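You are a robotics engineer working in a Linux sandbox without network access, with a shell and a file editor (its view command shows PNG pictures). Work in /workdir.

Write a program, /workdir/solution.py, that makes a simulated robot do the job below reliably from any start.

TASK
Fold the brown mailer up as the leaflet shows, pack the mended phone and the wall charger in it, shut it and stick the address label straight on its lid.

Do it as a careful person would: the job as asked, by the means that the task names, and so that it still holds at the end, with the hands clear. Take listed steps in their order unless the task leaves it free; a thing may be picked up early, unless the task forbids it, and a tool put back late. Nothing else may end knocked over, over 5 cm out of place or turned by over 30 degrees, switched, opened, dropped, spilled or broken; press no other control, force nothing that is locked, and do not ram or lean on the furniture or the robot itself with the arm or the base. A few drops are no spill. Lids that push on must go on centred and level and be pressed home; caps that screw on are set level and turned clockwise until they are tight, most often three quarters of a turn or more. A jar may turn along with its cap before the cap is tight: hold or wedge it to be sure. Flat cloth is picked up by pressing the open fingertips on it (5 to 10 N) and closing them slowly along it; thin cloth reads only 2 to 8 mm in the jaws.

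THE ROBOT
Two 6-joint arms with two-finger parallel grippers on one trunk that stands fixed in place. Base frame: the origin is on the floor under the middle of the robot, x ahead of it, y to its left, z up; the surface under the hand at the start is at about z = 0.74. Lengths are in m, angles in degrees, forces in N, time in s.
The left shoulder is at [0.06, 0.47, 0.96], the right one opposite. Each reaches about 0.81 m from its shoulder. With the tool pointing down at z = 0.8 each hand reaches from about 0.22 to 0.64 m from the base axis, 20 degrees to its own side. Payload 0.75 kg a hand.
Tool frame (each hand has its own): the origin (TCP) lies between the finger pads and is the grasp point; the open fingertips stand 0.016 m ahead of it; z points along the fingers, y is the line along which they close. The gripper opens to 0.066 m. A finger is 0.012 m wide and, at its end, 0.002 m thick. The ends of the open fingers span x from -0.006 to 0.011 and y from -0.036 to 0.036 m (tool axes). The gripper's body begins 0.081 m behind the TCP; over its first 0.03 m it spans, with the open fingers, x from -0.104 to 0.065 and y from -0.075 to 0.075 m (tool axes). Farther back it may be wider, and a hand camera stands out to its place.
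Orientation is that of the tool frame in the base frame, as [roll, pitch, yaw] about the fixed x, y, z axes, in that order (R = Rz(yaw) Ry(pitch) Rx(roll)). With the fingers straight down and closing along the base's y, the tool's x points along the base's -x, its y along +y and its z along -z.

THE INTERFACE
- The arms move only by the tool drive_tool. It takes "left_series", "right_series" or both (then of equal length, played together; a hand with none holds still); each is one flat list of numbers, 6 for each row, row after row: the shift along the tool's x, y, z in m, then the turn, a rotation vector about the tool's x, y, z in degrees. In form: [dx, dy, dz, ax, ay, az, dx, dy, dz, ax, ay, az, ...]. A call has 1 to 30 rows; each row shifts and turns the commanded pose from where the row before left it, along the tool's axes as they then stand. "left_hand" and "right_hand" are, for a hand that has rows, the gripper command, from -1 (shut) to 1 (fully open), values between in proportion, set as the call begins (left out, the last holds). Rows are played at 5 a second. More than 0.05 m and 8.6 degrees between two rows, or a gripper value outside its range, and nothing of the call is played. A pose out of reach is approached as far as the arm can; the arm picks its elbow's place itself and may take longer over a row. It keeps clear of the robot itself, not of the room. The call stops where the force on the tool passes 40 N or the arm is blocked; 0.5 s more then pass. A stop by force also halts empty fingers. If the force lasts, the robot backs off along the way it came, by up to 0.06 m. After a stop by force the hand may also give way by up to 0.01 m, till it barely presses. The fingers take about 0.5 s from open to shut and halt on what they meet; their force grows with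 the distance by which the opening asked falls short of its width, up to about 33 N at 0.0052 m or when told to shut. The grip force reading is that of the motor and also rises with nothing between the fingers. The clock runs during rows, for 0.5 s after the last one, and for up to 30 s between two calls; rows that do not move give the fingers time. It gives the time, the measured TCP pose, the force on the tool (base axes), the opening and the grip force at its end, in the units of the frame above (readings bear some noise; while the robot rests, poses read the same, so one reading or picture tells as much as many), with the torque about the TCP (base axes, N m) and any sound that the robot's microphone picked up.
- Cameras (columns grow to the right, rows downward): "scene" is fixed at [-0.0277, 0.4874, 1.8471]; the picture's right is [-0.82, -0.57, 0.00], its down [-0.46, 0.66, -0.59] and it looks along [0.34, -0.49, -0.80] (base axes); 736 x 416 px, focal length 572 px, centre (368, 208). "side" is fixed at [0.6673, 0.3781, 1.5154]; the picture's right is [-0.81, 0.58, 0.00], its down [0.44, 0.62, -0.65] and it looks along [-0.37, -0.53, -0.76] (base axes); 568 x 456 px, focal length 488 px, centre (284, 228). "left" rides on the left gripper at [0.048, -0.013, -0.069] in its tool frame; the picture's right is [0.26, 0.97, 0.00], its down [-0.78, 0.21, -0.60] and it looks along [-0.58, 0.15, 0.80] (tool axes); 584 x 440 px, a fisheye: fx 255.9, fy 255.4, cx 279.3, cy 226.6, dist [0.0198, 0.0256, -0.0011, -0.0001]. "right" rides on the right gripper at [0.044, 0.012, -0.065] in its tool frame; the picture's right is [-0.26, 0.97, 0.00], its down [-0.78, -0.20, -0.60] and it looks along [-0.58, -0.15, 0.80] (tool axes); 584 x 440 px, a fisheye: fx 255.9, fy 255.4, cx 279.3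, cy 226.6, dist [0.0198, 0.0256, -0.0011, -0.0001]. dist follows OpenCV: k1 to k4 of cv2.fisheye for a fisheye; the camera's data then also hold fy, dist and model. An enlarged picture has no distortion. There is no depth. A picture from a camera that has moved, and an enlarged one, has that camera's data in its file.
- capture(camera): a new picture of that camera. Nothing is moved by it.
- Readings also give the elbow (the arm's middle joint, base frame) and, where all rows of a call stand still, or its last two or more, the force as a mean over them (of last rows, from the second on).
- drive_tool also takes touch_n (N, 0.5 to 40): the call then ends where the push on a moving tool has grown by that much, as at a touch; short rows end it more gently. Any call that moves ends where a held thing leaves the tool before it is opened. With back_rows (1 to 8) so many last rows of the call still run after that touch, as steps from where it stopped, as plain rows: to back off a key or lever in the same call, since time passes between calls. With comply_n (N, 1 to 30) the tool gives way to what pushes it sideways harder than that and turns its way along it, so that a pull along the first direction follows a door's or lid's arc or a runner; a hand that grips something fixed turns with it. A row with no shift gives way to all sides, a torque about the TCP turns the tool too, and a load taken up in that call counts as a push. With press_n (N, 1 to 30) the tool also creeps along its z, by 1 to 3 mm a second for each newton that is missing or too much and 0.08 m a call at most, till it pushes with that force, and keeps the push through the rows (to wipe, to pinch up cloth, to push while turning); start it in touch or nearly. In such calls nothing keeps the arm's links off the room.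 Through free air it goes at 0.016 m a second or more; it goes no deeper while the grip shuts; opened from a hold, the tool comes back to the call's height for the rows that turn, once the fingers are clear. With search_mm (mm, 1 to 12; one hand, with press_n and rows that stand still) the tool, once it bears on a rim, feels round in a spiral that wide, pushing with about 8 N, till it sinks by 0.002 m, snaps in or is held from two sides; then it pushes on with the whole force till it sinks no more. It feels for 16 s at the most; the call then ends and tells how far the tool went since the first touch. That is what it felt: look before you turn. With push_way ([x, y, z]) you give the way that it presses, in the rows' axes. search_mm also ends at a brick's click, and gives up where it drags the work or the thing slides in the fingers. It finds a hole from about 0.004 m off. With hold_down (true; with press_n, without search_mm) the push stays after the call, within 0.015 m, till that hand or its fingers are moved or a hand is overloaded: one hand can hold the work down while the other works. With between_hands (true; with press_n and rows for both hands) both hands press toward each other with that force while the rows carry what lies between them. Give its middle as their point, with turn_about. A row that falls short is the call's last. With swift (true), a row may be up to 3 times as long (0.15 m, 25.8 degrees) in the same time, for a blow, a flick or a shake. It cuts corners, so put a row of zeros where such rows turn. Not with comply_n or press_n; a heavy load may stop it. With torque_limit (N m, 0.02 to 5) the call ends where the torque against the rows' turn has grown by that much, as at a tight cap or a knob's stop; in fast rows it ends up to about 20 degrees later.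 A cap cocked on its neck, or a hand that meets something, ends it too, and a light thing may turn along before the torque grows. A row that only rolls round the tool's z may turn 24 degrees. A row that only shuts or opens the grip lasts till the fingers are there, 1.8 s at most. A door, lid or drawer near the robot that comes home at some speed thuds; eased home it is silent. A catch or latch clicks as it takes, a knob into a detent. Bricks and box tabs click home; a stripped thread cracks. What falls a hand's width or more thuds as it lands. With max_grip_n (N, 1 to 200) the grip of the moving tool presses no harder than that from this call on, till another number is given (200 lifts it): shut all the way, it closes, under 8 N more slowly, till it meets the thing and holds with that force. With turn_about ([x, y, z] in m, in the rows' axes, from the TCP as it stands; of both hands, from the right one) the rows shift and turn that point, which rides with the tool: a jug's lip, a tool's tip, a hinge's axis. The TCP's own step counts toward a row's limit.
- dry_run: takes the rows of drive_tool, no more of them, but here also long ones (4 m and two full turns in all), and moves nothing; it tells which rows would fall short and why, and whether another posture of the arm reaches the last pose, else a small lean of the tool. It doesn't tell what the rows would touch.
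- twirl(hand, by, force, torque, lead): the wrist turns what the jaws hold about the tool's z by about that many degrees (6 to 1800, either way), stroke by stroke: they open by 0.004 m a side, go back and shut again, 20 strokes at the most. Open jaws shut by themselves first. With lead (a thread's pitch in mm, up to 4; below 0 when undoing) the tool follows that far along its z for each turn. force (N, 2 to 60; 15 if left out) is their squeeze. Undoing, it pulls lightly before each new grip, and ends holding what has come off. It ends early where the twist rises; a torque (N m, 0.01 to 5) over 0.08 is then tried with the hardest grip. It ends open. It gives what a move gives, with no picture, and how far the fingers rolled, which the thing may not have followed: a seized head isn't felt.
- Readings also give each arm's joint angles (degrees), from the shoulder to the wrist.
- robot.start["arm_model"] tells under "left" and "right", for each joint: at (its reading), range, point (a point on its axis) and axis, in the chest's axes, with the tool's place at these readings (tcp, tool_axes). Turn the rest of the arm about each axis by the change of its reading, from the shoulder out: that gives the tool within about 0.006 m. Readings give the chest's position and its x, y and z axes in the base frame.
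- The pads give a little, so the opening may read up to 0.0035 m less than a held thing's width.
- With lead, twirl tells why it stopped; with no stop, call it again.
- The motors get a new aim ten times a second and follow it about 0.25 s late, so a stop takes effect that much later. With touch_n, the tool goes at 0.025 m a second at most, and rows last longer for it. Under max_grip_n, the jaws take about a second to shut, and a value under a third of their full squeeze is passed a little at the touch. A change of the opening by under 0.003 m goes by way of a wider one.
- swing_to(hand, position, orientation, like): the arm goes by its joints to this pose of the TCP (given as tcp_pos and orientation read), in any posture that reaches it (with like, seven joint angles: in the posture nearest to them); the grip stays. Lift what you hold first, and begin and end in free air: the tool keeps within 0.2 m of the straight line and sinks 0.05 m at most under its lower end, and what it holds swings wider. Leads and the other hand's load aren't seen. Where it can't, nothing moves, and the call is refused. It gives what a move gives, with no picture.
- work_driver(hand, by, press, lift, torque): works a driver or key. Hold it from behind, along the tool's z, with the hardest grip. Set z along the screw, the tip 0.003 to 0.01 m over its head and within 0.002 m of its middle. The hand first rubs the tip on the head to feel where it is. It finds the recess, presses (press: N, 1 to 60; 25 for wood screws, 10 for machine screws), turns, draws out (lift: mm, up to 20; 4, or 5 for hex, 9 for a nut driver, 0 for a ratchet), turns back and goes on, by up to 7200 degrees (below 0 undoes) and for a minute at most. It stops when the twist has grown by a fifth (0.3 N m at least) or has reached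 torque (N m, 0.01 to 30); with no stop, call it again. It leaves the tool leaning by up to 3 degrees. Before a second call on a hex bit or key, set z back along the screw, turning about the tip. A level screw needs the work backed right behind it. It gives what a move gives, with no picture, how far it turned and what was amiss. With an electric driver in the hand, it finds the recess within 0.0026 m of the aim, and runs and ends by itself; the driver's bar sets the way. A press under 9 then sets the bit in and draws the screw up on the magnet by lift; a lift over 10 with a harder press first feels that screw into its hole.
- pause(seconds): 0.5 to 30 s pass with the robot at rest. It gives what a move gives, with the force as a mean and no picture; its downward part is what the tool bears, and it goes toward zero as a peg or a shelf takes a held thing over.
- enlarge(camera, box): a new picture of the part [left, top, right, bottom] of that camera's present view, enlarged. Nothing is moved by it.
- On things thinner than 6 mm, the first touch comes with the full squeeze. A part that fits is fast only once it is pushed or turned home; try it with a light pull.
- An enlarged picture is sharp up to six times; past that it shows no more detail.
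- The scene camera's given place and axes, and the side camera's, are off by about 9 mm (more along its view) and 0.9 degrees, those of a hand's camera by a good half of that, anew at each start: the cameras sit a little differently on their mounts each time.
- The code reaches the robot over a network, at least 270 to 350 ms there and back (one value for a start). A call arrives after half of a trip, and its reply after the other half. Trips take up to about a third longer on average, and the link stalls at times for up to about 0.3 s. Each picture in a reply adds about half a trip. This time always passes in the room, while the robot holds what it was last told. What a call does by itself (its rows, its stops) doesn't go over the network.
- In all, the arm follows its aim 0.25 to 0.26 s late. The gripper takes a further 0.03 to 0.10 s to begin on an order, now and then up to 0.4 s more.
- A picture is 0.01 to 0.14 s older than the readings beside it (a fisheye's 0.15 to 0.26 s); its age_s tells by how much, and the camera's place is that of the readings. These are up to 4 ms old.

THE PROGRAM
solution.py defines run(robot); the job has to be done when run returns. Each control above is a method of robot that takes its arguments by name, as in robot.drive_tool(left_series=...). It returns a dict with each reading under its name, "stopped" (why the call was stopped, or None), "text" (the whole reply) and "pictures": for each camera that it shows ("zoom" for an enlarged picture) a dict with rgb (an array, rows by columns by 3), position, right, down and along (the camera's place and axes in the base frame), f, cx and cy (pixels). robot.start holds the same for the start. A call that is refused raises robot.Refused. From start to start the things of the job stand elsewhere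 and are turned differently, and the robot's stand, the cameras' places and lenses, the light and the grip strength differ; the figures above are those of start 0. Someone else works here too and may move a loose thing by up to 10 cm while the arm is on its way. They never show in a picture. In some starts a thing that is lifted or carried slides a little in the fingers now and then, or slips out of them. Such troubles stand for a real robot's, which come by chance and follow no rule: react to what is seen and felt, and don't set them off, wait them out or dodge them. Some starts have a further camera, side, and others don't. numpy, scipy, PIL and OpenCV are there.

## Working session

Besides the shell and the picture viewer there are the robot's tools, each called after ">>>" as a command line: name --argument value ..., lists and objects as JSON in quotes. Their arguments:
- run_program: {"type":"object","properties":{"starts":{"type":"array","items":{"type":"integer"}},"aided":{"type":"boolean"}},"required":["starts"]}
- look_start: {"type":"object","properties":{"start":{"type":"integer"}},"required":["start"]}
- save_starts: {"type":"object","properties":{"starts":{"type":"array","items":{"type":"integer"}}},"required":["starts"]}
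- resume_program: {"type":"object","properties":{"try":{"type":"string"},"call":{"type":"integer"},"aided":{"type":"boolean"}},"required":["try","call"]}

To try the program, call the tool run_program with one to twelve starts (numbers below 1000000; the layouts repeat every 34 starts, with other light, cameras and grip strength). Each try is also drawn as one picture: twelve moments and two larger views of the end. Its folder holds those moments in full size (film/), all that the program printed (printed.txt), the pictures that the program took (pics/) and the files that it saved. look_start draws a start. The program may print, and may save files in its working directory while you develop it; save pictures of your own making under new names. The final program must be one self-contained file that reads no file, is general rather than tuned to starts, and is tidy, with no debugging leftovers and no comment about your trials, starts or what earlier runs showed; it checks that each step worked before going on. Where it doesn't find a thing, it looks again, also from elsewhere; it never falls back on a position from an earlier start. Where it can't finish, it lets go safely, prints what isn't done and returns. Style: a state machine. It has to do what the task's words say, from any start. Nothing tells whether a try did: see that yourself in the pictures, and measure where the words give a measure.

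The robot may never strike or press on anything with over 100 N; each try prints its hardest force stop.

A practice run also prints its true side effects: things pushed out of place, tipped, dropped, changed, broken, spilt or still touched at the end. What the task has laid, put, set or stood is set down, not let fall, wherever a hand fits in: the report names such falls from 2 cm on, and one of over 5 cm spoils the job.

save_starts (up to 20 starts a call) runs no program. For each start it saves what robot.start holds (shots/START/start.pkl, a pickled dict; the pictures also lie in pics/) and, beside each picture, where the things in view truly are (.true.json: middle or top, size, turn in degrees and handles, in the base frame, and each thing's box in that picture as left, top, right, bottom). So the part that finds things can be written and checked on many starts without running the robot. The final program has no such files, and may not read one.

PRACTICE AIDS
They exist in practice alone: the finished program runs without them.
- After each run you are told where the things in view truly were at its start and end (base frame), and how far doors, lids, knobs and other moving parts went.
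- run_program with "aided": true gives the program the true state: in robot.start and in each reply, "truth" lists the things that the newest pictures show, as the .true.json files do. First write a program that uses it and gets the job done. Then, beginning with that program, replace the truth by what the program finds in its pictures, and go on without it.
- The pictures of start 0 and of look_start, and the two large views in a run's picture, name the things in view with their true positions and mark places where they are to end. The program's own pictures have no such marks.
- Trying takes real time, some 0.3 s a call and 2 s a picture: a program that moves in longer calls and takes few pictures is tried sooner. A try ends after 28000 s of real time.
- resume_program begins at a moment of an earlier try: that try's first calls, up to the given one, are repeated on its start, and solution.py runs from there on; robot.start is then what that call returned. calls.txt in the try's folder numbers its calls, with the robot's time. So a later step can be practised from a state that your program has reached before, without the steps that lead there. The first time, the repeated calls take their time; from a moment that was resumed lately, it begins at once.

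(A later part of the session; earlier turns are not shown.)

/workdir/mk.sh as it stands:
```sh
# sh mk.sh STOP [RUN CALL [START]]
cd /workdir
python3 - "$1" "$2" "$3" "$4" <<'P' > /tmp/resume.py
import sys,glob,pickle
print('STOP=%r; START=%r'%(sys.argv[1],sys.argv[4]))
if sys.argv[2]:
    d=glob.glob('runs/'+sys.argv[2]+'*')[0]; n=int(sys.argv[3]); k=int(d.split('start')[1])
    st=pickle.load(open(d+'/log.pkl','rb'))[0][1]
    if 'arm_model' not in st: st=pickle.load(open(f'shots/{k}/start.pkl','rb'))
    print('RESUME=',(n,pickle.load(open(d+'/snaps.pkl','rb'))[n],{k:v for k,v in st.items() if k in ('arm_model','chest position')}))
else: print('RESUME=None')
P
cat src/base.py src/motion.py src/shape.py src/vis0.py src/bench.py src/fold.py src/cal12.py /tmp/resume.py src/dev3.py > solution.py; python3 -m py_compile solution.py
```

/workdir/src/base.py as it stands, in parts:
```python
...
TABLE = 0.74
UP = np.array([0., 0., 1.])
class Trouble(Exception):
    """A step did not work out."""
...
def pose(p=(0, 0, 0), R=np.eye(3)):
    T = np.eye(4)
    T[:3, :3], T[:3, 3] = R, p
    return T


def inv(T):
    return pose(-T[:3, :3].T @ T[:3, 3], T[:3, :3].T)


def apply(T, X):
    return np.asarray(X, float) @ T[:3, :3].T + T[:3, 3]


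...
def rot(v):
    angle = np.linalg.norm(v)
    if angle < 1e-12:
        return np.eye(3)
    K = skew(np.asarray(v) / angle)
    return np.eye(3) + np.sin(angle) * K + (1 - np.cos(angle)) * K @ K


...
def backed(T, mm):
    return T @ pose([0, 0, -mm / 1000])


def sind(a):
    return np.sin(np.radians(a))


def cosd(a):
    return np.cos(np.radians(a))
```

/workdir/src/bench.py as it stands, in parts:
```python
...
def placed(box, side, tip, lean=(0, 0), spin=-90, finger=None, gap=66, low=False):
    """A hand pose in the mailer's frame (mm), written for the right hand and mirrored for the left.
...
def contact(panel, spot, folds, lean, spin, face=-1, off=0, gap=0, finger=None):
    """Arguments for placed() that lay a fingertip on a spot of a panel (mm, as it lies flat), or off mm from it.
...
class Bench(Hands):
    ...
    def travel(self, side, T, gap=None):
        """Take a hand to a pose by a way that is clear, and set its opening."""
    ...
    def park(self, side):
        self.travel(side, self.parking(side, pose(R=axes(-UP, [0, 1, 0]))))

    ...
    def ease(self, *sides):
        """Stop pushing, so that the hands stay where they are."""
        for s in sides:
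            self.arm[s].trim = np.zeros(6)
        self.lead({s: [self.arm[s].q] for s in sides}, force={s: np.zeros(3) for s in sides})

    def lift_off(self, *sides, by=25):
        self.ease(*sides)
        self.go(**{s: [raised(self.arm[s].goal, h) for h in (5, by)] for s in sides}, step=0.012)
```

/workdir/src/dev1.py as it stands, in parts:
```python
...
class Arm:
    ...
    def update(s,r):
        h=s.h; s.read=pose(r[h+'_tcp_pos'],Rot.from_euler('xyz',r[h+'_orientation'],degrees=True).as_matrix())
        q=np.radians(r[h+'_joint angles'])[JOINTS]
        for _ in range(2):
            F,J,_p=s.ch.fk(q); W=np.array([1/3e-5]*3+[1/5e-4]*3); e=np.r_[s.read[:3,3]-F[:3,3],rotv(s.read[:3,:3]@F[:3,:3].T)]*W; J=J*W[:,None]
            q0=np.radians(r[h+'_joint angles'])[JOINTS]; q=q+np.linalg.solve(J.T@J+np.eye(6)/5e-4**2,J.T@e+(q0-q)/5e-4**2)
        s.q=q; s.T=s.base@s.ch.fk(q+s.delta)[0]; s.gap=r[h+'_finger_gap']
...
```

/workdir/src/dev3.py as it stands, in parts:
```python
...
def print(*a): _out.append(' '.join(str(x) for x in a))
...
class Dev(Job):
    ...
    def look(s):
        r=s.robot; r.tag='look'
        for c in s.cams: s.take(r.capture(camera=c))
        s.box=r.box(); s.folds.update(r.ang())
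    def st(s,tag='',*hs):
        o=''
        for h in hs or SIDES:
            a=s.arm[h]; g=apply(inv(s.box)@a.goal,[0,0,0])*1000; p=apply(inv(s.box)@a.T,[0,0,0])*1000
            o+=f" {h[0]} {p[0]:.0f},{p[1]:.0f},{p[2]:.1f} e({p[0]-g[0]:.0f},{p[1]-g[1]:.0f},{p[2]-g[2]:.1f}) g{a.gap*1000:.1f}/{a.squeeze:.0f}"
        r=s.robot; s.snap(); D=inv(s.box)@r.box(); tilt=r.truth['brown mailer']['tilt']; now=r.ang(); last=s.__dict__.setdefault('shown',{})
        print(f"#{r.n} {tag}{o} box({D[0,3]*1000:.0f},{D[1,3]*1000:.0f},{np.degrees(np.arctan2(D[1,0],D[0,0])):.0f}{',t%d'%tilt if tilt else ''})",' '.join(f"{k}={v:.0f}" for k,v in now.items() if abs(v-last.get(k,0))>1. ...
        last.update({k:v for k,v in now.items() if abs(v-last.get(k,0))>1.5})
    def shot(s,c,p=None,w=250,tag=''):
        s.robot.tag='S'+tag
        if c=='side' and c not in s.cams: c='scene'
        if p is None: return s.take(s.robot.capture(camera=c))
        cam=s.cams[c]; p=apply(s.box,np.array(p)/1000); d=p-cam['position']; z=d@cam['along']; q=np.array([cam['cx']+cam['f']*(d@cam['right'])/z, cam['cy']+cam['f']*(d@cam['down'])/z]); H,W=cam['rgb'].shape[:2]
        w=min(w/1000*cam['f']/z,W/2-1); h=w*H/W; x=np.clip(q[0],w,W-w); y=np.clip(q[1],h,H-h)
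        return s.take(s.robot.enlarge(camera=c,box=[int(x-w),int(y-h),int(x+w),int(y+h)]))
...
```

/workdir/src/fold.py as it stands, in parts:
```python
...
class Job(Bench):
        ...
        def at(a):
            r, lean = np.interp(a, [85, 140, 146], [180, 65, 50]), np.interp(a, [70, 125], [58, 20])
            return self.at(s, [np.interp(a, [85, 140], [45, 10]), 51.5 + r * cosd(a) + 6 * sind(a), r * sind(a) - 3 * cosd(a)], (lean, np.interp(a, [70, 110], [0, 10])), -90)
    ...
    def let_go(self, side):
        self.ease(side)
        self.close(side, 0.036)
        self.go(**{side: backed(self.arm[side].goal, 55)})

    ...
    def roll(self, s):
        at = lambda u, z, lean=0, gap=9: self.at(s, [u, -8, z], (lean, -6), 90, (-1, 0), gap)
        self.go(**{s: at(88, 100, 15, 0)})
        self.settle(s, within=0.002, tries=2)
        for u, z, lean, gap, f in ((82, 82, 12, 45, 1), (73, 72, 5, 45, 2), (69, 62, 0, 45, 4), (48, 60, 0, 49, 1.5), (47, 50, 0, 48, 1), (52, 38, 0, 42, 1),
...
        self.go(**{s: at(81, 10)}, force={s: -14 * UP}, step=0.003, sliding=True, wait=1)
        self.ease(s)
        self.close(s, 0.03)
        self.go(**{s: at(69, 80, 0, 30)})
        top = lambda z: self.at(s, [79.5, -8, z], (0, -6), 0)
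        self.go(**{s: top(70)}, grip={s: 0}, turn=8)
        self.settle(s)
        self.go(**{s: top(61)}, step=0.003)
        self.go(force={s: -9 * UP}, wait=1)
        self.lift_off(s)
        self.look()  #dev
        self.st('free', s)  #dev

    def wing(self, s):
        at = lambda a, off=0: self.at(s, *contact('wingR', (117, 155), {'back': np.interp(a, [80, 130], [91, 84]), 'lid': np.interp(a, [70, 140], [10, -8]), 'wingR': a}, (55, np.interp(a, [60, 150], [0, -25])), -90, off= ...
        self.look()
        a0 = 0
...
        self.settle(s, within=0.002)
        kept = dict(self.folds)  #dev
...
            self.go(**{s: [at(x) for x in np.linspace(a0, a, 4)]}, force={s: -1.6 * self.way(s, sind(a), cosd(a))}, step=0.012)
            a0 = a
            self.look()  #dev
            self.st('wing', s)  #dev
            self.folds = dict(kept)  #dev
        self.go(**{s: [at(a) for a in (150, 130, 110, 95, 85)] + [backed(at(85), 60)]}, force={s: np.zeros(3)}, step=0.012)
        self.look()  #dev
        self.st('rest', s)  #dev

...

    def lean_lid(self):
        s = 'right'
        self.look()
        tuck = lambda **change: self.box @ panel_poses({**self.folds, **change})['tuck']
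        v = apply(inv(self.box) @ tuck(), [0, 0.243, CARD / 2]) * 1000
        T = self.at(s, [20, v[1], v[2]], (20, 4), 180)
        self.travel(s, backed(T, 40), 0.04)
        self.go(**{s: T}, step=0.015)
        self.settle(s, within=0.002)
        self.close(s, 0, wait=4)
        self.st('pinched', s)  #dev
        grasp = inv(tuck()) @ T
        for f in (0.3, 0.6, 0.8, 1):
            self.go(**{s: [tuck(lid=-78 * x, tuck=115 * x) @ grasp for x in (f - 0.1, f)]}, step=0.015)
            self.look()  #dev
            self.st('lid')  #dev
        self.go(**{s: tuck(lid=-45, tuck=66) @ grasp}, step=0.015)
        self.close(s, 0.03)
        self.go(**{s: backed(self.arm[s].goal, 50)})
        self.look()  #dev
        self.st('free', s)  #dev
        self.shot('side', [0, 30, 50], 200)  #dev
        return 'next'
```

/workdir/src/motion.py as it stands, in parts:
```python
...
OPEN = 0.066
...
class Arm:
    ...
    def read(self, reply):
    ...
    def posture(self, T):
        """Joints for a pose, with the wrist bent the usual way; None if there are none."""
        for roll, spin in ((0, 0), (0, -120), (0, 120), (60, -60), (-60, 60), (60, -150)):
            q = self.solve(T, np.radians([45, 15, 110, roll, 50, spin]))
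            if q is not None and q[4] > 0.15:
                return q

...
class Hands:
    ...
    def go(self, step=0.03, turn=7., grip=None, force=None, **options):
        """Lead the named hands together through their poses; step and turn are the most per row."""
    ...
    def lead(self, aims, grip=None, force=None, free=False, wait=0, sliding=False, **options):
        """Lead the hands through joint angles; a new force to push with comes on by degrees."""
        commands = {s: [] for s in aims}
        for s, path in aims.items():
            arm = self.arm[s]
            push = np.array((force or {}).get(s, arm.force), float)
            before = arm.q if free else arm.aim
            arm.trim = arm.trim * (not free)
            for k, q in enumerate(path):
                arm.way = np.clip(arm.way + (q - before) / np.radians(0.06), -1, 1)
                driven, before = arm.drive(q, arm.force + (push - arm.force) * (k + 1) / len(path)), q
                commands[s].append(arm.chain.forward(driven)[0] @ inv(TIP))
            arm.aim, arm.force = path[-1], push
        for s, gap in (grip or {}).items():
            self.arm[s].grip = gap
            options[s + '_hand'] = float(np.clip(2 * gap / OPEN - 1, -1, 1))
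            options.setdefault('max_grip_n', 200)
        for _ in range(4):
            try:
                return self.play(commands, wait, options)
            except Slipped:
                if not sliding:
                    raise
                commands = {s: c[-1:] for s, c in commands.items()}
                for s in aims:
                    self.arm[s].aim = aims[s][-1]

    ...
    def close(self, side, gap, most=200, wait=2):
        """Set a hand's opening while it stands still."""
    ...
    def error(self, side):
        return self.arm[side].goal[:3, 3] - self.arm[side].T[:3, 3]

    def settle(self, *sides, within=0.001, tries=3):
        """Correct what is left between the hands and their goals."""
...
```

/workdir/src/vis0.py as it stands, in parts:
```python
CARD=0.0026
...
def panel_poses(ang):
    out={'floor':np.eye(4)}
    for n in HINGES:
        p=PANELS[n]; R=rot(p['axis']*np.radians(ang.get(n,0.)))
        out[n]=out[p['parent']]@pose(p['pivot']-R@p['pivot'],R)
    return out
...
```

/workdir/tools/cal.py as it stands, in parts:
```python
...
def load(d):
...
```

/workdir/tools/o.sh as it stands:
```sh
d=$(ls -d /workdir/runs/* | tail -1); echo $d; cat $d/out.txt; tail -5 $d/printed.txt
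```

```bash
cd /workdir
python3 - <<'E'
s=open('src/fold.py').read()
a=s.index("        for u, z, lean, gap, f in ((82, 82"); b=s.index("        self.ease(s)\n        self.close(s, 0.03)\n        self.go(**{s: at(69, 80")
s=s[:a]+'''        for u, z, lean, gap, f in ((82, 82, 12, 45, 1), (73, 72, 5, 45, 2), (69, 62, 0, 45, 4), (48, 60, 0, 49, 1.5), (47, 50, 0, 48, 1), (52, 38, 0, 42, 1),
                                   (58, 26, 0, 34, 1), (59, 11, 0, 32, 0)):
            self.go(**{s: at(u, z, lean, gap)}, grip={s: gap / 1000}, force={s: -f * UP}, step=0.008, max_grip_n=25, sliding=True)
        self.go(**{s: [at(90 - g, z, 0, g) for g, z in ((26, 11), (20, 13), (14, 15), (9, 17))]}, grip={s: 0}, force={s: UP}, step=0.004, max_grip_n=25, sliding=True, wait=3)
        self.st('closed', s)  #dev
        self.go(**{s: at(81, 10)}, force={s: -14 * UP}, step=0.003, sliding=True, wait=1)
'''+s[b:]
s=s.replace("""{**self.folds, 'wingR': a}, (55""","""{'back': np.interp(a, [80, 130], [91, 84]), 'lid': np.interp(a, [70, 140], [10, -8]), 'wingR': a}, (55""").replace("contact('wingR', (113, 152)","contact('wingR', (117, 155)")
s=s.replace("""        a0 = 0
        self.travel(s, backed(at(a0, 14), 50), 0)
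        self.go(**{s: at(a0, 14)}, step=0.015)""","""        a0 = 0
        self.travel(s, backed(at(a0, 34), 50), 0)
        self.go(**{s: at(a0, 34)}, step=0.015)""").replace("for a in (45, 100, 130, 160, 172):","for a in (20, 45, 70, 100, 130, 160, 172):").replace("-1.3 * self.way","-1.6 * self.way").replace("np.linspace(a0, a, 5)[1:]]}, force={s: -1.6","np.linspace(a0, a, 4)]}, force={s: -1.6")
open('src/fold.py','w').write(s)
E
sh mk.sh next 061 379 wings
```

```text
(no output)
```

>>> resume_program --try "runs/061_start12" --call 379 --aided true

```text
start 12: the program ran to its end; ended at 592 s after 87 calls; force stops 1, the hardest at 48 N; side effects: rp mailer front is still touched; picture: runs/062_start12/film.png
truly, at the start (base frame, m): brown mailer middle [0.332, -0.066, 0.741], turned -85.0 degrees; mended phone middle [0.288, -0.341, 0.748], turned -37.0 degrees; brown mailer inside top [0.336, -0.066, 0.743], turned -85.0 degrees; wall charger middle [0.555, -0.262, 0.749], turned -54.0 degrees; address label middle [0.515, 0.187, 0.815], turned -56.0 degrees; brown mailer left outer wall middle [0.321, 0.051, 0.741], turned to -0.0 degrees (shut 90.0, open 0.0); brown mailer left wall top middle [0.318, 0.084, 0.741], turned to -0.0 degrees (shut 90.0, open 0.0); brown mailer left back ear middle [0.401, 0.048, 0.741], turned to 0.0 degrees (shut 90.0, open 0.0); brown mailer left inner wall middle [0.315, 0.116, 0.741], turned to -0.0 degrees (shut 90.0, open 0.0); brown mailer left front ear middle [0.243, 0.034, 0.741], turned to -0.0 degrees (shut 90.0, open 0.0); brown mailer left lid wing middle [0.483, 0.046, 0.741], turned to 0.0 degrees (shut 90.0, open 0.0); brown mailer back wall middle [0.412, -0.059, 0.741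], turned to -0.0 degrees (shut 90.0, open 0.0); brown mailer front wall middle [0.251, -0.073, 0.741], turned to 0.0 degrees (shut 90.0, open 0.0); brown mailer right inner wall middle [0.348, -0.248, 0.741], turned to -0.0 degrees (shut 90.0, open 0.0); brown mailer right wall top middle [0.345, -0.217, 0.741], turned to -0.0 degrees (shut 90.0, open 0.0); brown mailer right outer wall middle [0.342, -0.184, 0.741], turned to -0.0 degrees (shut 90.0, open 0.0)
truly, at the end (base frame, m): brown mailer middle [0.328, -0.024, 0.742], turned -89.0 degrees; mended phone middle [0.288, -0.341, 0.748], turned -37.0 degrees; brown mailer inside top [0.332, -0.024, 0.743], turned -89.0 degrees; wall charger middle [0.555, -0.262, 0.749], turned -54.0 degrees; address label middle [0.515, 0.187, 0.815], turned -56.0 degrees; brown mailer front wall middle [0.277, -0.025, 0.771], turned to 89.9 degrees (shut 90.0, open 0.0); brown mailer tuck flap middle [0.411, -0.022, 0.923], turned to -0.9 degrees (shut 90.0, open 0.0); brown mailer left inner wall middle [0.327, 0.058, 0.772], turned to 89.6 degrees (shut 90.0, open 0.0); brown mailer left wall top middle [0.327, 0.062, 0.801], turned to 89.7 degrees (shut 90.0, open 0.0); brown mailer left outer wall middle [0.327, 0.065, 0.771], turned to 89.5 degrees (shut 90.0, open 0.0); brown mailer left back ear middle [0.359, 0.062, 0.772], turned to 89.4 degrees (shut 90.0, open 0.0); brown mailer back wall middle [0.383, -0.023, 0.771], turned to 83.9 degrees (shut 90.0, open 0.0); brown mailer right inner wall middle [0.33, -0.105, 0.772], turned to 88.3 degrees (shut 90.0, open 0.0); brown mailer right wall top middle [0.33, -0.109, 0.8], turned to 91.0 degrees (shut 90.0, open 0.0); brown mailer right outer wall middle [0.33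, -0.112, 0.771], turned to 89.5 degrees (shut 90.0, open 0.0); brown mailer left lid wing middle [0.373, 0.054, 0.853], turned to 90.7 degrees (shut 90.0, open 0.0)
truly, parts that move: brown mailer left outer wall turns from 90 (shut) to 0 (open) degrees: -0 at the start, -0 to 90.1 on the way, 89.5 at the end; brown mailer left wall top turns from 90 (shut) to 0 (open) degrees: -0 at the start, -0 to 97.7 on the way, 89.7 at the end; brown mailer left back ear turns from 90 (shut) to 0 (open) degrees: 0 at the start, 0 to 89.6 on the way, 89.4 at the end; brown mailer left inner wall turns from 90 (shut) to 0 (open) degrees: -0 at the start, -0 to 110 on the way, 89.6 at the end; brown mailer left front ear turns from 90 (shut) to 0 (open) degrees: -0 at the start, -0 to 89.6 on the way, 89.4 at the end; brown mailer left lid wing turns from 90 (shut) to 0 (open) degrees: 0 at the start, -1.3 to 172 on the way, 90.7 at the end; brown mailer back wall turns from 90 (shut) to 0 (open) degrees: -0 at the start, -0 to 85.7 on the way, 83.9 at the end; brown mailer front wall turns from 90 (shut) to 0 (open) degrees: 0 at the start, 0 to 91.3 on the way, 89.9 at the end
```

```bash
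cd /workdir; sh tools/o.sh
```

```text
/workdir/runs/062_start12
== #379 wings
#388 wing l -115,35,103.4 e(1,-0,1.0) g0.0/24 box(0,0,0,t2) wingL=20 front=91
#391 wing l -106,18,100.7 e(2,-2,1.4) g0.0/23 box(0,0,0,t2) wingL=47
#394 wing l -93,7,99.0 e(2,0,1.9) g0.0/23 box(0,0,0,t2) wingL=72
#397 wing l -74,9,105.5 e(0,-1,1.1) g0.0/24 box(0,0,-0,t2) wingL=98
#400 wing l -58,35,108.4 e(-3,2,-1.8) g0.0/23 box(0,0,0) wingL=127 front=90 lid=-5
#403 wing l -43,52,107.2 e(-1,3,-0.6) g0.0/24 box(0,0,0) wingL=166
#406 wing l -39,57,105.5 e(-1,-0,-0.4) g0.0/24 box(0,0,0) wingL=172 lid=-8
#409 rest l -132,4,135.0 e(0,1,0.5) g0.0/23 box(0,0,0) wingL=98
#423 holds l -20,-52,31.4 e(-0,-1,-0.6) g2.2/33 box(0,0,-0) wingL=94 lid=-1
#426 shifted l -19,-51,31.7 e(-0,0,0.3) g2.2/33 box(0,0,-0) 
#436 wing r 116,35,103.9 e(-2,-1,1.5) g0.0/26 box(0,0,0,t2) wingR=19
#439 wing r 108,17,100.1 e(-1,-2,0.8) g0.0/26 box(0,0,0,t2) wingR=46
#442 wing r 93,7,99.1 e(-2,0,2.0) g0.0/26 box(0,0,-0,t2) wingR=70
#445 wing r 75,10,104.7 e(-0,-1,0.3) g0.0/26 box(0,0,0,t1) lid=-3 wingR=96
#448 wing r 59,33,110.1 e(2,2,-0.1) g0.0/25 box(0,0,0) lid=-5 wingR=126
#451 wing r 44,52,108.8 e(2,2,1.1) g0.0/26 box(0,0,-0) wingR=164
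#454 wing r 40,58,106.9 e(1,1,0.9) g0.0/26 box(0,0,-0) back=84 lid=-8
#457 rest r 132,3,132.7 e(0,-1,-1.7) g0.0/26 box(0,0,0) wingL=91 wingR=97
== #457 lean_lid
  STOP stopped in row 1 (right hand): the force on the tool passed its limit at 48 N (the readings are from after the
[('lean_lid', 941), ('settle', 332), ('go', 256), ('lead', 277), ('play', 297), ('drive', 305)] Trouble('stopped in row 1 (right hand): the force on the tool passed its limit at 48 N (the readings are from after the stop); the commanded pose is now the measured one')
```

```bash
cd /workdir; python3 - <<'E'
import pickle,numpy as np
L=pickle.load(open('/workdir/runs/062_start12/log.pkl','rb'))
for tag,r,*x in L[-7:]:
    print(x[0],r.get('right_tcp_pos'),r.get('right_orientation'),r.get('right_force'),r.get('right_torque'),r.get('right_joint angles'),r.get('left_force'),r.get('left_tcp_pos'))
    if x[0]=='drive_tool': print('   ',np.round(x[1]['right_series'][:12],4))
E
ls runs/062_start12/film
```

```text
drive_tool [0.3667, -0.1715, 0.9768] [174.5, -14.4, 91.7] [-5.3, -5.2, -1.9] [0.0, -0.1, 0.13] [40.7, 6.4, 0.0, 99.4, 8.7, 61.0, 126.3] [1.8, -1.6, 2.4] [0.2764, 0.0009, 0.7887]
    [-6.100e-03 -2.000e-04 -2.670e-02 -8.630e-01 -7.068e-01 -1.835e-01
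  1.900e-03 -2.900e-03 -2.400e-02  3.990e-01  9.900e-03  2.456e-01]
drive_tool [0.4305, -0.0647, 0.9786] [-180.0, -17.6, 92.4] [0.8, 0.3, 3.1] [-0.1, 0.06, -0.05] [42.7, 31.7, 0.0, 61.1, 13.8, 75.9, 128.3] [1.6, -0.9, 2.7] [0.2763, 0.0009, 0.7887]
    [ 0.0194  0.0158 -0.0047  0.8834  0.6073  0.359   0.0182  0.0143 -0.0041
  0.9053  0.6016  0.2446]
drive_tool [0.4389, -0.0573, 0.958] [178.6, -18.9, 92.0] [3.7, -2.6, 14.7] [-0.08, 0.39, 0.02] [42.8, 33.2, 0.0, 62.9, 14.1, 70.8, 127.8] [1.0, -0.3, 2.1] [0.2762, 0.0013, 0.7888]
    [ 0.0006 -0.0009  0.0132  0.0184  0.019  -0.1308  0.0006 -0.0009  0.0132
  0.0198  0.0222 -0.1251]
drive_tool [0.4395, -0.0574, 0.9579] [178.5, -19.0, 91.8] [7.1, -5.3, 24.2] [0.16, 0.67, 0.24] [42.7, 33.2, 0.0, 62.9, 14.1, 70.6, 128.0] [0.8, -1.2, 2.3] [0.2763, 0.0013, 0.7888]
    [ 1.1000e-03 -1.4900e-02  2.0000e-02  2.1113e+00 -1.9959e+00 -5.0700e-01]
drive_tool [0.4396, -0.0575, 0.9577] [178.6, -18.9, 91.4] [6.0, -11.9, 35.1] [0.24, 1.0, 0.28] [42.8, 33.2, 0.0, 62.9, 13.9, 70.6, 128.4] [1.1, 0.3, 1.9] [0.2763, 0.0014, 0.7887]
    [ 1.9000e-03 -1.4900e-02  1.9900e-02  2.0327e+00 -1.9383e+00 -9.7190e-01]
drive_tool [0.44, -0.057, 0.9585] [178.2, -18.8, 91.4] [1.3, 1.3, -0.2] [-0.01, -0.01, 0.01] [42.8, 33.1, 0.0, 62.9, 13.6, 70.4, 128.6] [-2.0, 2.5, 2.2] [0.2759, 0.0016, 0.7888]
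    [ 2.0000e-03 -1.4700e-02  1.9700e-02  2.0604e+00 -1.8707e+00 -1.7059e+00]
swing_to [0.4393, -0.057, 0.9583] [178.4, -18.9, 91.4] [-2.2, -0.8, -1.4] [0.11, 0.01, -0.03] [42.9, 33.1, 0.0, 62.9, 13.8, 70.6, 128.6] [-0.9, 1.5, 1.6] [0.2759, 0.0015, 0.7889]
00_456s.png
01_484s.png
02_501s.png
03_509s.png
04_514s.png
05_527s.png
06_544s.png
07_555s.png
08_560s.png
09_568s.png
10_575s.png
11_592s.png
```

View /workdir/runs/062_start12/film.png

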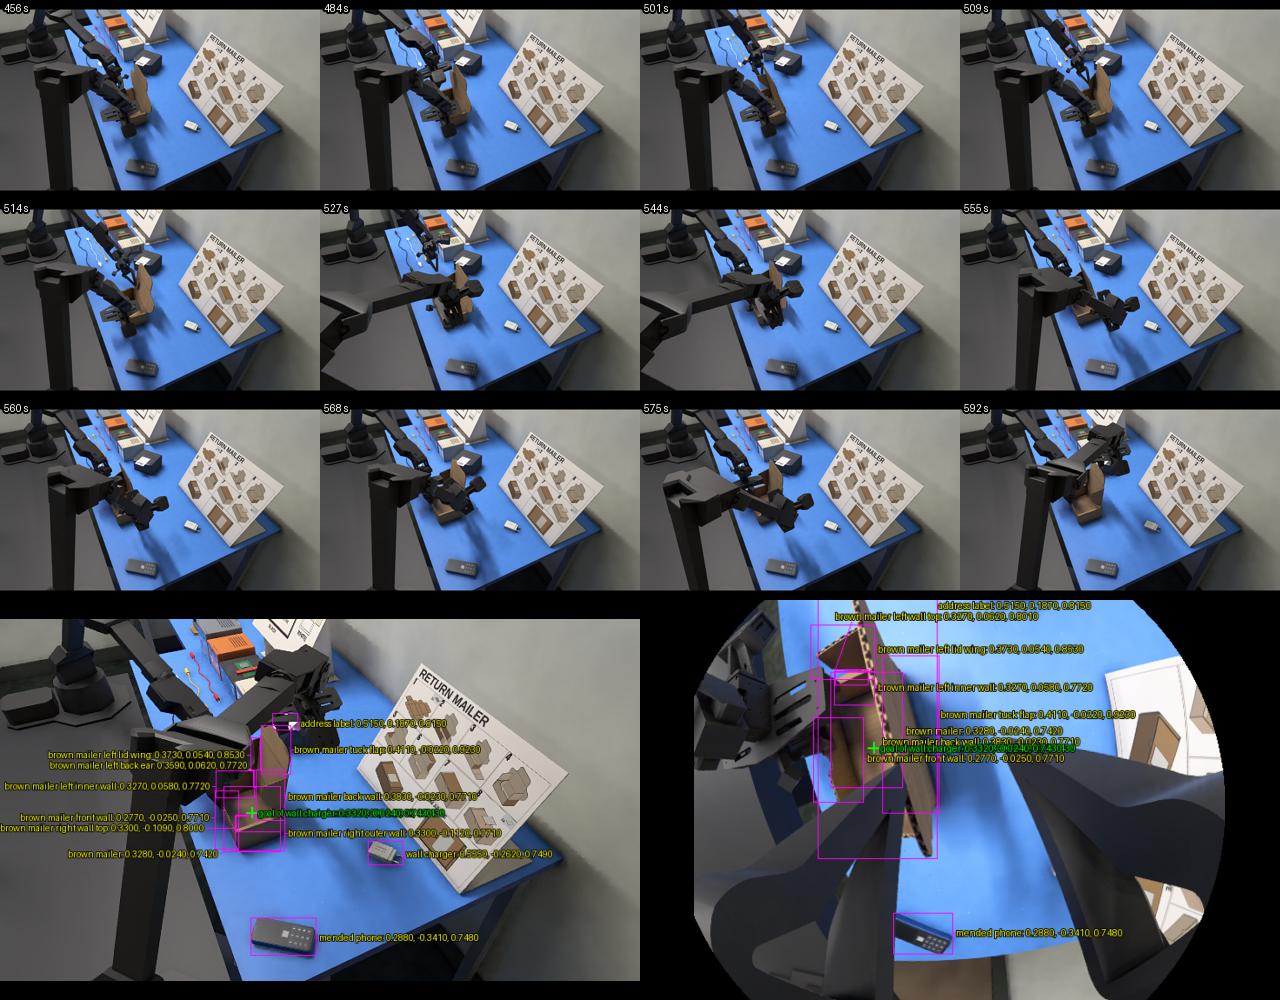

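```bash
cd /workdir
python3 - <<'E'
s=open('src/motion.py').read()
s=s.replace("""                arm = self.arm[s]
                miss = arm.aim - arm.q
""","""                arm = self.arm[s]
                if np.linalg.norm(self.error(s)) > 0.015:
                    raise Trouble(f'something is in the way of the {s} hand')
                miss = arm.aim - arm.q
""")
open('src/motion.py','w').write(s)
s=open('src/fold.py').read()
s=s[:s.index("    def lean_lid(self):")]+'''    def lean_lid(self):
        s = 'right'
        self.look()
        self.folds.update(lid=-1, back=85)  #dev
        kept = dict(self.folds)
        tuck = lambda **change: self.box @ panel_poses({**kept, **change})['tuck']
        v = apply(inv(self.box) @ tuck(), [0, 0.246, CARD / 2]) * 1000
        T = self.at(s, [20, v[1], v[2]], (20, 4), 180)
        self.travel(s, backed(T, 40), OPEN)
        self.go(**{s: T}, step=0.015)
        self.settle(s, within=0.002)
        self.close(s, 0, wait=4)
        self.st('pinched', s)  #dev
        grasp = inv(tuck()) @ T
        for f in (0.3, 0.6, 0.8, 1):
            self.go(**{s: [tuck(lid=-92 * x, tuck=125 * x) @ grasp for x in (f - 0.1, f)]}, step=0.015, sliding=True)
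            self.look()  #dev
            self.st('lid')  #dev
        self.go(**{s: [tuck(lid=-72, tuck=98) @ grasp, tuck(lid=-52, tuck=72) @ grasp]}, step=0.015, sliding=True)
        self.close(s, 0.04)
        self.go(**{s: backed(self.arm[s].goal, 50)})
        self.let_go('left')
        self.park('left')
        self.look()  #dev
        self.st('free', s)  #dev
        self.shot('side', [0, 30, 50], 200)  #dev
        return 'pack'

    def pack(self):
        s = 'right'
        for name, height, floor in (('mended phone', 16, 2.6), ('wall charger', 18, 18.6)):
            self.park(s)
            self.look()
            t = self.robot.truth[name]  #dev
            for flip in (0, 180):
                thing = pose([*t['centre'][:2], TABLE], rot([0, 0, np.radians(t['yaw'] + flip)]))
                at = lambda frame, z: placed(frame, s, [0, 0, z], (8, 0), 180)
                if self.arm[s].posture(at(thing, 6)) is not None and thing[1, 0] < 0.3:
                    break
            self.travel(s, at(thing, 40), OPEN)
            self.go(**{s: at(thing, 24)})
            self.settle(s, within=0.002)
            self.go(**{s: at(thing, 5)}, step=0.008)
            self.close(s, 0, wait=4)
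            self.st('gripped', s)  #dev
            place = self.box @ pose([0, 0.003, 0])
            self.go(**{s: at(thing, 90)}, step=0.015)
            print(self.robot.pause(seconds=1)['right_force'], self.robot.truth[name])  #dev
            self.travel(s, at(place, 90))
            self.settle(s, within=0.002)
            self.st('over', s)  #dev
            self.go(**{s: at(place, 30 + floor)}, step=0.015)
            self.go(**{s: at(place, 6 + floor)}, step=0.006)
            self.st('down', s)  #dev
            self.close(s, self.arm[s].gap + 0.006, wait=3)
            self.go(**{s: at(place, 25 + floor)}, step=0.008)
            self.go(**{s: at(place, 90)})
            self.look()  #dev
            self.st('packed', s)  #dev
            print(self.robot.truth[name])  #dev
        self.shot('side', [0, 30, 50], 200)  #dev
        return 'next'
'''
open('src/fold.py','w').write(s)
E
sh mk.sh next 062 457 lean_lid
```

```text
(no output)
```

>>> resume_program --try "runs/062_start12" --call 457 --aided true

```text
start 12: the program ran to its end; ended at 680 s after 71 calls; force stops 0; side effects: none; picture: runs/063_start12/film.png
truly, at the start (base frame, m): brown mailer middle [0.332, -0.066, 0.741], turned -85.0 degrees; mended phone middle [0.288, -0.341, 0.748], turned -37.0 degrees; brown mailer inside top [0.336, -0.066, 0.743], turned -85.0 degrees; wall charger middle [0.555, -0.262, 0.749], turned -54.0 degrees; address label middle [0.515, 0.187, 0.815], turned -56.0 degrees; brown mailer left outer wall middle [0.321, 0.051, 0.741], turned to -0.0 degrees (shut 90.0, open 0.0); brown mailer left wall top middle [0.318, 0.084, 0.741], turned to -0.0 degrees (shut 90.0, open 0.0); brown mailer left back ear middle [0.401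, 0.048, 0.741], turned to 0.0 degrees (shut 90.0, open 0.0); brown mailer left inner wall middle [0.315, 0.116, 0.741], turned to -0.0 degrees (shut 90.0, open 0.0); brown mailer left front ear middle [0.243, 0.034, 0.741], turned to -0.0 degrees (shut 90.0, open 0.0); brown mailer left lid wing middle [0.483, 0.046, 0.741], turned to 0.0 degrees (shut 90.0, open 0.0); brown mailer back wall middle [0.412, -0.059, 0.741], turned to -0.0 degrees (shut 90.0, open 0.0); brown mailer front wall middle [0.251, -0.073, 0.741], turned to 0.0 degrees (shut 90.0, open 0.0); brown mailer right inner wall middle [0.348, -0.248, 0.741], turned to -0.0 degrees (shut 90.0, open 0.0); brown mailer right wall top middle [0.345, -0.217, 0.741], turned to -0.0 degrees (shut 90.0, open 0.0); brown mailer right outer wall middle [0.342, -0.184, 0.741], turned to -0.0 degrees (shut 90.0, open 0.0)
truly, at the end (base frame, m): brown mailer middle [0.332, -0.023, 0.741], turned -89.0 degrees; mended phone middle [0.335, -0.023, 0.751], turned -89.0 degrees; brown mailer inside top [0.336, -0.023, 0.743], turned -89.0 degrees; wall charger middle [0.335, -0.022, 0.768], turned -88.0 degrees; address label middle [0.515, 0.187, 0.815], turned -56.0 degrees; brown mailer right wall top middle [0.334, -0.109, 0.801], turned to 90.2 degrees (shut 90.0, open 0.0); brown mailer back wall middle [0.387, -0.022, 0.771], turned to 83.5 degrees (shut 90.0, open 0.0); brown mailer lid middle [0.431, -0.021, 0.829], turned to -47.9 degrees (shut 90.0, open 0.0); brown mailer front wall middle [0.278, -0.025, 0.771], turned to 85.9 degrees (shut 90.0, open 0.0); brown mailer left wall top middle [0.33, 0.062, 0.801], turned to 89.6 degrees (shut 90.0, open 0.0); brown mailer right lid wing middle [0.42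, -0.096, 0.847], turned to 96.5 degrees (shut 90.0, open 0.0); brown mailer right inner wall middle [0.334, -0.105, 0.772], turned to 89.1 degrees (shut 90.0, open 0.0); brown mailer right outer wall middle [0.334, -0.112, 0.771], turned to 89.5 degrees (shut 90.0, open 0.0); brown mailer right back ear middle [0.366, -0.108, 0.772], turned to 89.4 degrees (shut 90.0, open 0.0); brown mailer left lid wing middle [0.416, 0.055, 0.847], turned to 90.7 degrees (shut 90.0, open 0.0); brown mailer right front ear middle [0.303, -0.109, 0.771], turned to 89.4 degrees (shut 90.0, open 0.0)
truly, parts that move: brown mailer left outer wall turns from 90 (shut) to 0 (open) degrees: -0 at the start, -0 to 89.5 on the way, 89.5 at the end; brown mailer left wall top turns from 90 (shut) to 0 (open) degrees: -0 at the start, -0 to 90.3 on the way, 89.6 at the end; brown mailer left back ear turns from 90 (shut) to 0 (open) degrees: 0 at the start, 0 to 89.5 on the way, 89.4 at the end; brown mailer left inner wall turns from 90 (shut) to 0 (open) degrees: -0 at the start, -0 to 89.7 on the way, 89.7 at the end; brown mailer left front ear turns from 90 (shut) to 0 (open) degrees: -0 at the start, -0 to 89.5 on the way, 89.4 at the end; brown mailer left lid wing turns from 90 (shut) to 0 (open) degrees: 0 at the start, -1.3 to 172 on the way, 90.7 at the end; brown mailer back wall turns from 90 (shut) to 0 (open) degrees: -0 at the start, -0 to 91.3 on the way, 83.5 at the end; brown mailer front wall turns from 90 (shut) to 0 (open) degrees: 0 at the start, 0 to 91.3 on the way, 85.9 at the end
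```

```bash
cd /workdir; sh tools/o.sh; python3 tools/mont.py - : 2 640
```

```text
/workdir/runs/063_start12
== #457 lean_lid
#465 pinched r 19,72,194.6 e(-1,1,-0.2) g1.7/33 box(-0,-1,-0) innerR=88 topR=91 lid=-1 tuck=3
#468 lid l -20,-52,30.9 e(-6,-1,-0.5) g1.9/33 r 19,104,182.8 e(-2,-3,3.1) g2.0/33 box(0,0,0) lid=-23 tuck=34
#471 lid l -20,-52,31.0 e(-6,-1,-0.4) g1.9/33 r 19,133,146.4 e(-1,-0,2.2) g2.3/33 box(0,0,0) lid=-52 tuck=75
#474 lid l -21,-52,31.0 e(-6,-1,-0.4) g1.9/33 r 19,141,114.3 e(-2,0,1.1) g2.3/34 box(0,0,0) lid=-71 tuck=100
#477 lid l -20,-52,31.0 e(-6,-0,-0.3) g1.9/33 r 19,139,81.4 e(-2,1,1.7) g2.3/33 box(0,0,-0) lid=-89 tuck=125
#486 free r 34,119,193.0 e(-0,0,-0.9) g39.9/0 box(0,0,0) lid=-48 tuck=66
== #487 pack
#496 gripped r 316,-47,4.7 e(-1,0,-0.3) g48.1/33 box(0,0,-0) 
[-0.3, -0.5, -5.5] {'name': 'mended phone', 'centre': [0.287, -0.342, 0.833], 'size': [0.112, 0.049, 0.016], 'yaw': -37.0, 'tilt': 0, 'foot_top_z': [0.824, 0.841]}
#500 over r -0,5,89.2 e(-0,2,-0.8) g48.1/32 box(0,-0,0) 
#502 down r -1,4,7.9 e(-1,1,-0.7) g48.1/33 box(0,0,0) 
#507 packed r -1,2,91.8 e(-1,1,1.8) g54.0/0 box(0,0,0) front=86
{'name': 'mended phone', 'centre': [0.335, -0.023, 0.751], 'size': [0.112, 0.049, 0.016], 'yaw': -89.0, 'tilt': 0, 'foot_top_z': [0.743, 0.759]}
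#515 gripped r 243,217,3.4 e(-1,-1,-1.6) g33.9/33 box(-0,0,-0) 
[0.8, 0.2, -3.6] {'name': 'wall charger', 'centre': [0.556, -0.263, 0.838], 'size': [0.069, 0.035, 0.018], 'yaw': -54.0, 'tilt': 0, 'foot_top_z': [0.828, 0.847]}
#520 over r 1,3,89.9 e(1,0,-0.1) g33.9/33 box(0,-0,0) 
#522 down r -1,3,25.0 e(-1,-0,0.4) g33.9/33 box(0,-0,0) 
#527 packed r -0,2,92.9 e(-0,-1,2.9) g39.9/0 box(0,0,0) 
{'name': 'wall charger', 'centre': [0.335, -0.022, 0.768], 'size': [0.069, 0.035, 0.018], 'yaw': -88.0, 'tilt': 0, 'foot_top_z': [0.759, 0.777]}
== #528 next {'outerL': 90, 'topL': 90, 'bearL': 89, 'innerL': 90, 'fearL': 89, 'wingL': 91, 'back': 84, 'front': 86, 'innerR': 89, 'topR': 90, 'outerR': 90, 'fearR': 89, 'bearR': 89, 'lid': -48, 'wingR': 96, 'tuck': 66}
2
```

```bash
cd /workdir
python3 - <<'E'
s=open('src/fold.py').read()
s=s[:s.rindex("        return 'next'")]+'''        return 'shut'

    def shut(self):
        s = 'right'
        self.look()
        spot = lambda panel, r, **folds: apply(panel_poses({'back': np.interp(folds['lid'], [-45, -30], [85, 90]), **folds})[panel], [0, 0.2102 + r / 1000, 0]) * 1000

        def behind(lid, r, lean, gap=66, off=0):
            ridge = spot('lid', 0, lid=lid)
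            tip = max(spot('lid', -r, lid=lid), ridge - r * np.array([0, sind(lean), cosd(lean)]), key=lambda p: p[1])
            return self.at(s, tip + [0, off, 0], (10, lean), 180, (0, 1), gap)

        def astride(lid, tuck, a, b):
            A, B = spot('lid', -a, lid=lid), spot('tuck', b, lid=lid, tuck=tuck)
            gap = np.linalg.norm(A - B)
            return self.at(s, A, (10, np.degrees(np.arcsin((B[2] - A[2]) / gap))), 180, (0, 1), gap), gap / 1000
        lid = self.folds['lid']
        self.travel(s, backed(behind(lid, 16, 0, off=22), 70), OPEN)
        self.go(**{s: behind(lid, 16, 0, off=22)}, step=0.02)
        self.settle(s, within=0.003)
        for way in ([(lid, 16, 0), (-35, 16, 0), (-20, 16, 3)], [(-5, 16, 15), (8, 17, 28)], [(16, 20, 36), (24, 23, 36)]):
            self.go(**{s: [behind(*p) for p in way]}, step=0.015, force={s: self.way(s, 0, -0.7)})
            self.look()  #dev
            self.st('lid', s)  #dev
        for p in ((28, 68, 26, 38), (35, 82, 30, 36), (42, 96, 33, 34), (49, 108, 35, 33), (55, 118, 35, 33), (64, 118, 35, 33)):
            T, gap = astride(*p)
            self.go(**{s: T}, grip={s: gap}, step=0.01, force={s: -0.7 * UP}, max_grip_n=8, sliding=True, wait=1)
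            self.look()  #dev
            self.st('astride %d %d g%d' % (p[0], p[1], gap * 1000), s)  #dev
        self.shot('side', [0, -20, 50], 150)  #dev
        self.go(**{s: behind(66, 35, -15, 48)}, grip={s: 0.048}, sliding=True)
        self.look()  #dev
        self.st('released', s)  #dev
        for p in ((72, 30, 5), (82, 25, 15), (90, 25, 15)):
            self.go(**{s: behind(*p, 48)}, step=0.008, force={s: -2 * UP}, sliding=True)
            self.look()  #dev
            self.st('down', s)  #dev
        self.go(force={s: -6 * UP}, wait=1)
        self.look()  #dev
        self.st('pressed', s)  #dev
        self.lift_off(s)
        self.park(s)
        self.look()  #dev
        self.st('free', s)  #dev
        self.shot('side', [0, -20, 50], 150)  #dev
        return 'next'
'''
open('src/fold.py','w').write(s)
E
sh mk.sh next 063 528 shut
```

```text
(no output)
```

>>> resume_program --try "runs/063_start12" --call 528 --aided true

```text
start 12: the program ran to its end; ended at 720 s after 36 calls; force stops 0; side effects: rp mailer flap is still touched; picture: runs/064_start12/film.png
truly, at the start (base frame, m): brown mailer middle [0.332, -0.066, 0.741], turned -85.0 degrees; mended phone middle [0.288, -0.341, 0.748], turned -37.0 degrees; brown mailer inside top [0.336, -0.066, 0.743], turned -85.0 degrees; wall charger middle [0.555, -0.262, 0.749], turned -54.0 degrees; address label middle [0.515, 0.187, 0.815], turned -56.0 degrees; brown mailer left outer wall middle [0.321, 0.051, 0.741], turned to -0.0 degrees (shut 90.0, open 0.0); brown mailer left wall top middle [0.318, 0.084, 0.741], turned to -0.0 degrees (shut 90.0, open 0.0); brown mailer left back ear middle [0.401, 0.048, 0.741], turned to 0.0 degrees (shut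 90.0, open 0.0); brown mailer left inner wall middle [0.315, 0.116, 0.741], turned to -0.0 degrees (shut 90.0, open 0.0); brown mailer left front ear middle [0.243, 0.034, 0.741], turned to -0.0 degrees (shut 90.0, open 0.0); brown mailer left lid wing middle [0.483, 0.046, 0.741], turned to 0.0 degrees (shut 90.0, open 0.0); brown mailer back wall middle [0.412, -0.059, 0.741], turned to -0.0 degrees (shut 90.0, open 0.0); brown mailer front wall middle [0.251, -0.073, 0.741], turned to 0.0 degrees (shut 90.0, open 0.0); brown mailer right inner wall middle [0.348, -0.248, 0.741], turned to -0.0 degrees (shut 90.0, open 0.0); brown mailer right wall top middle [0.345, -0.217, 0.741], turned to -0.0 degrees (shut 90.0, open 0.0); brown mailer right outer wall middle [0.342, -0.184, 0.741], turned to -0.0 degrees (shut 90.0, open 0.0)
truly, at the end (base frame, m): brown mailer middle [0.591, 0.014, 0.741], turned -86.0 degrees; mended phone middle [0.584, 0.016, 0.751], turned -89.0 degrees; brown mailer inside top [0.595, 0.014, 0.743], turned -86.0 degrees; wall charger middle [0.585, 0.016, 0.768], turned -87.0 degrees; address label middle [0.515, 0.187, 0.815], turned -56.0 degrees; brown mailer tuck flap middle [0.543, 0.011, 0.832], turned to 89.3 degrees (shut 90.0, open 0.0); brown mailer front wall middle [0.539, 0.011, 0.771], turned to 88.5 degrees (shut 90.0, open 0.0); brown mailer lid middle [0.599, 0.015, 0.827], turned to 56.2 degrees (shut 90.0, open 0.0); brown mailer right lid wing middle [0.592, -0.061, 0.809], turned to 96.4 degrees (shut 90.0, open 0.0); brown mailer right front ear middle [0.567, -0.073, 0.77], turned to 89.4 degrees (shut 90.0, open 0.0); brown mailer left lid wing middle [0.583, 0.09, 0.809], turned to 90.7 degrees (shut 90.0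, open 0.0); brown mailer right wall top middle [0.597, -0.071, 0.801], turned to 90.0 degrees (shut 90.0, open 0.0); brown mailer left front ear middle [0.556, 0.097, 0.77], turned to 89.4 degrees (shut 90.0, open 0.0); brown mailer right inner wall middle [0.596, -0.067, 0.772], turned to 89.3 degrees (shut 90.0, open 0.0); brown mailer left wall top middle [0.586, 0.099, 0.801], turned to 89.4 degrees (shut 90.0, open 0.0); brown mailer right outer wall middle [0.597, -0.074, 0.771], turned to 89.5 degrees (shut 90.0, open 0.0)
truly, parts that move: brown mailer left outer wall turns from 90 (shut) to 0 (open) degrees: -0 at the start, -0 to 89.5 on the way, 89.5 at the end; brown mailer left wall top turns from 90 (shut) to 0 (open) degrees: -0 at the start, -0 to 89.7 on the way, 89.4 at the end; brown mailer left back ear turns from 90 (shut) to 0 (open) degrees: 0 at the start, 0 to 89.4 on the way, 89.4 at the end; brown mailer left inner wall turns from 90 (shut) to 0 (open) degrees: -0 at the start, -0 to 89.9 on the way, 89.9 at the end; brown mailer left front ear turns from 90 (shut) to 0 (open) degrees: -0 at the start, -0 to 89.4 on the way, 89.4 at the end; brown mailer left lid wing turns from 90 (shut) to 0 (open) degrees: 0 at the start, 0 to 90.7 on the way, 90.7 at the end; brown mailer back wall turns from 90 (shut) to 0 (open) degrees: -0 at the start, -0 to 91.3 on the way, 91.3 at the end; brown mailer front wall turns from 90 (shut) to 0 (open) degrees: 0 at the start, 0 to 89.9 on the way, 88.5 at the end
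```

```bash
cd /workdir; sh tools/o.sh; python3 tools/mont.py - : 2 640
```

```text
/workdir/runs/064_start12
== #528 shut
#536 lid r -3,87,140.4 e(-1,-3,1.2) g65.6/0 box(0,0,0) lid=-31
#539 lid r -0,79,163.4 e(-2,3,6.0) g65.6/0 box(0,0,-0) back=87 tuck=68
#542 lid r 0,-29,169.9 e(-6,-9,20.1) g64.9/0 box(0,0,0) back=91 front=89 lid=25 tuck=85
#545 astride 28 68 g54 r -2,-53,138.9 e(-1,-2,3.4) g54.7/0 box(0,0,0) lid=43 tuck=78
#548 astride 35 82 g51 r -2,-64,123.1 e(-1,-1,0.8) g51.6/0 box(0,0,-0) lid=47
#551 astride 42 96 g46 r -3,-68,111.1 e(-1,1,0.7) g47.3/0 box(0,0,0) lid=50
#554 astride 49 108 g42 r -4,-68,101.7 e(-1,1,1.7) g41.9/0 box(0,0,0) lid=52 tuck=80
#557 astride 55 118 g37 r -4,-69,93.3 e(-1,1,1.4) g37.7/0 box(0,0,0) tuck=82
#560 astride 64 118 g37 r -5,-71,82.7 e(-2,2,2.0) g37.5/0 box(0,0,0) lid=56
#564 released r -1,-77,83.7 e(-4,-0,1.9) g47.2/0 box(0,0,0) tuck=89
[('shut', 1030), ('go', 256), ('along', 209)] Trouble('the right hand cannot reach [0.523 0.007 0.822]')
1
```

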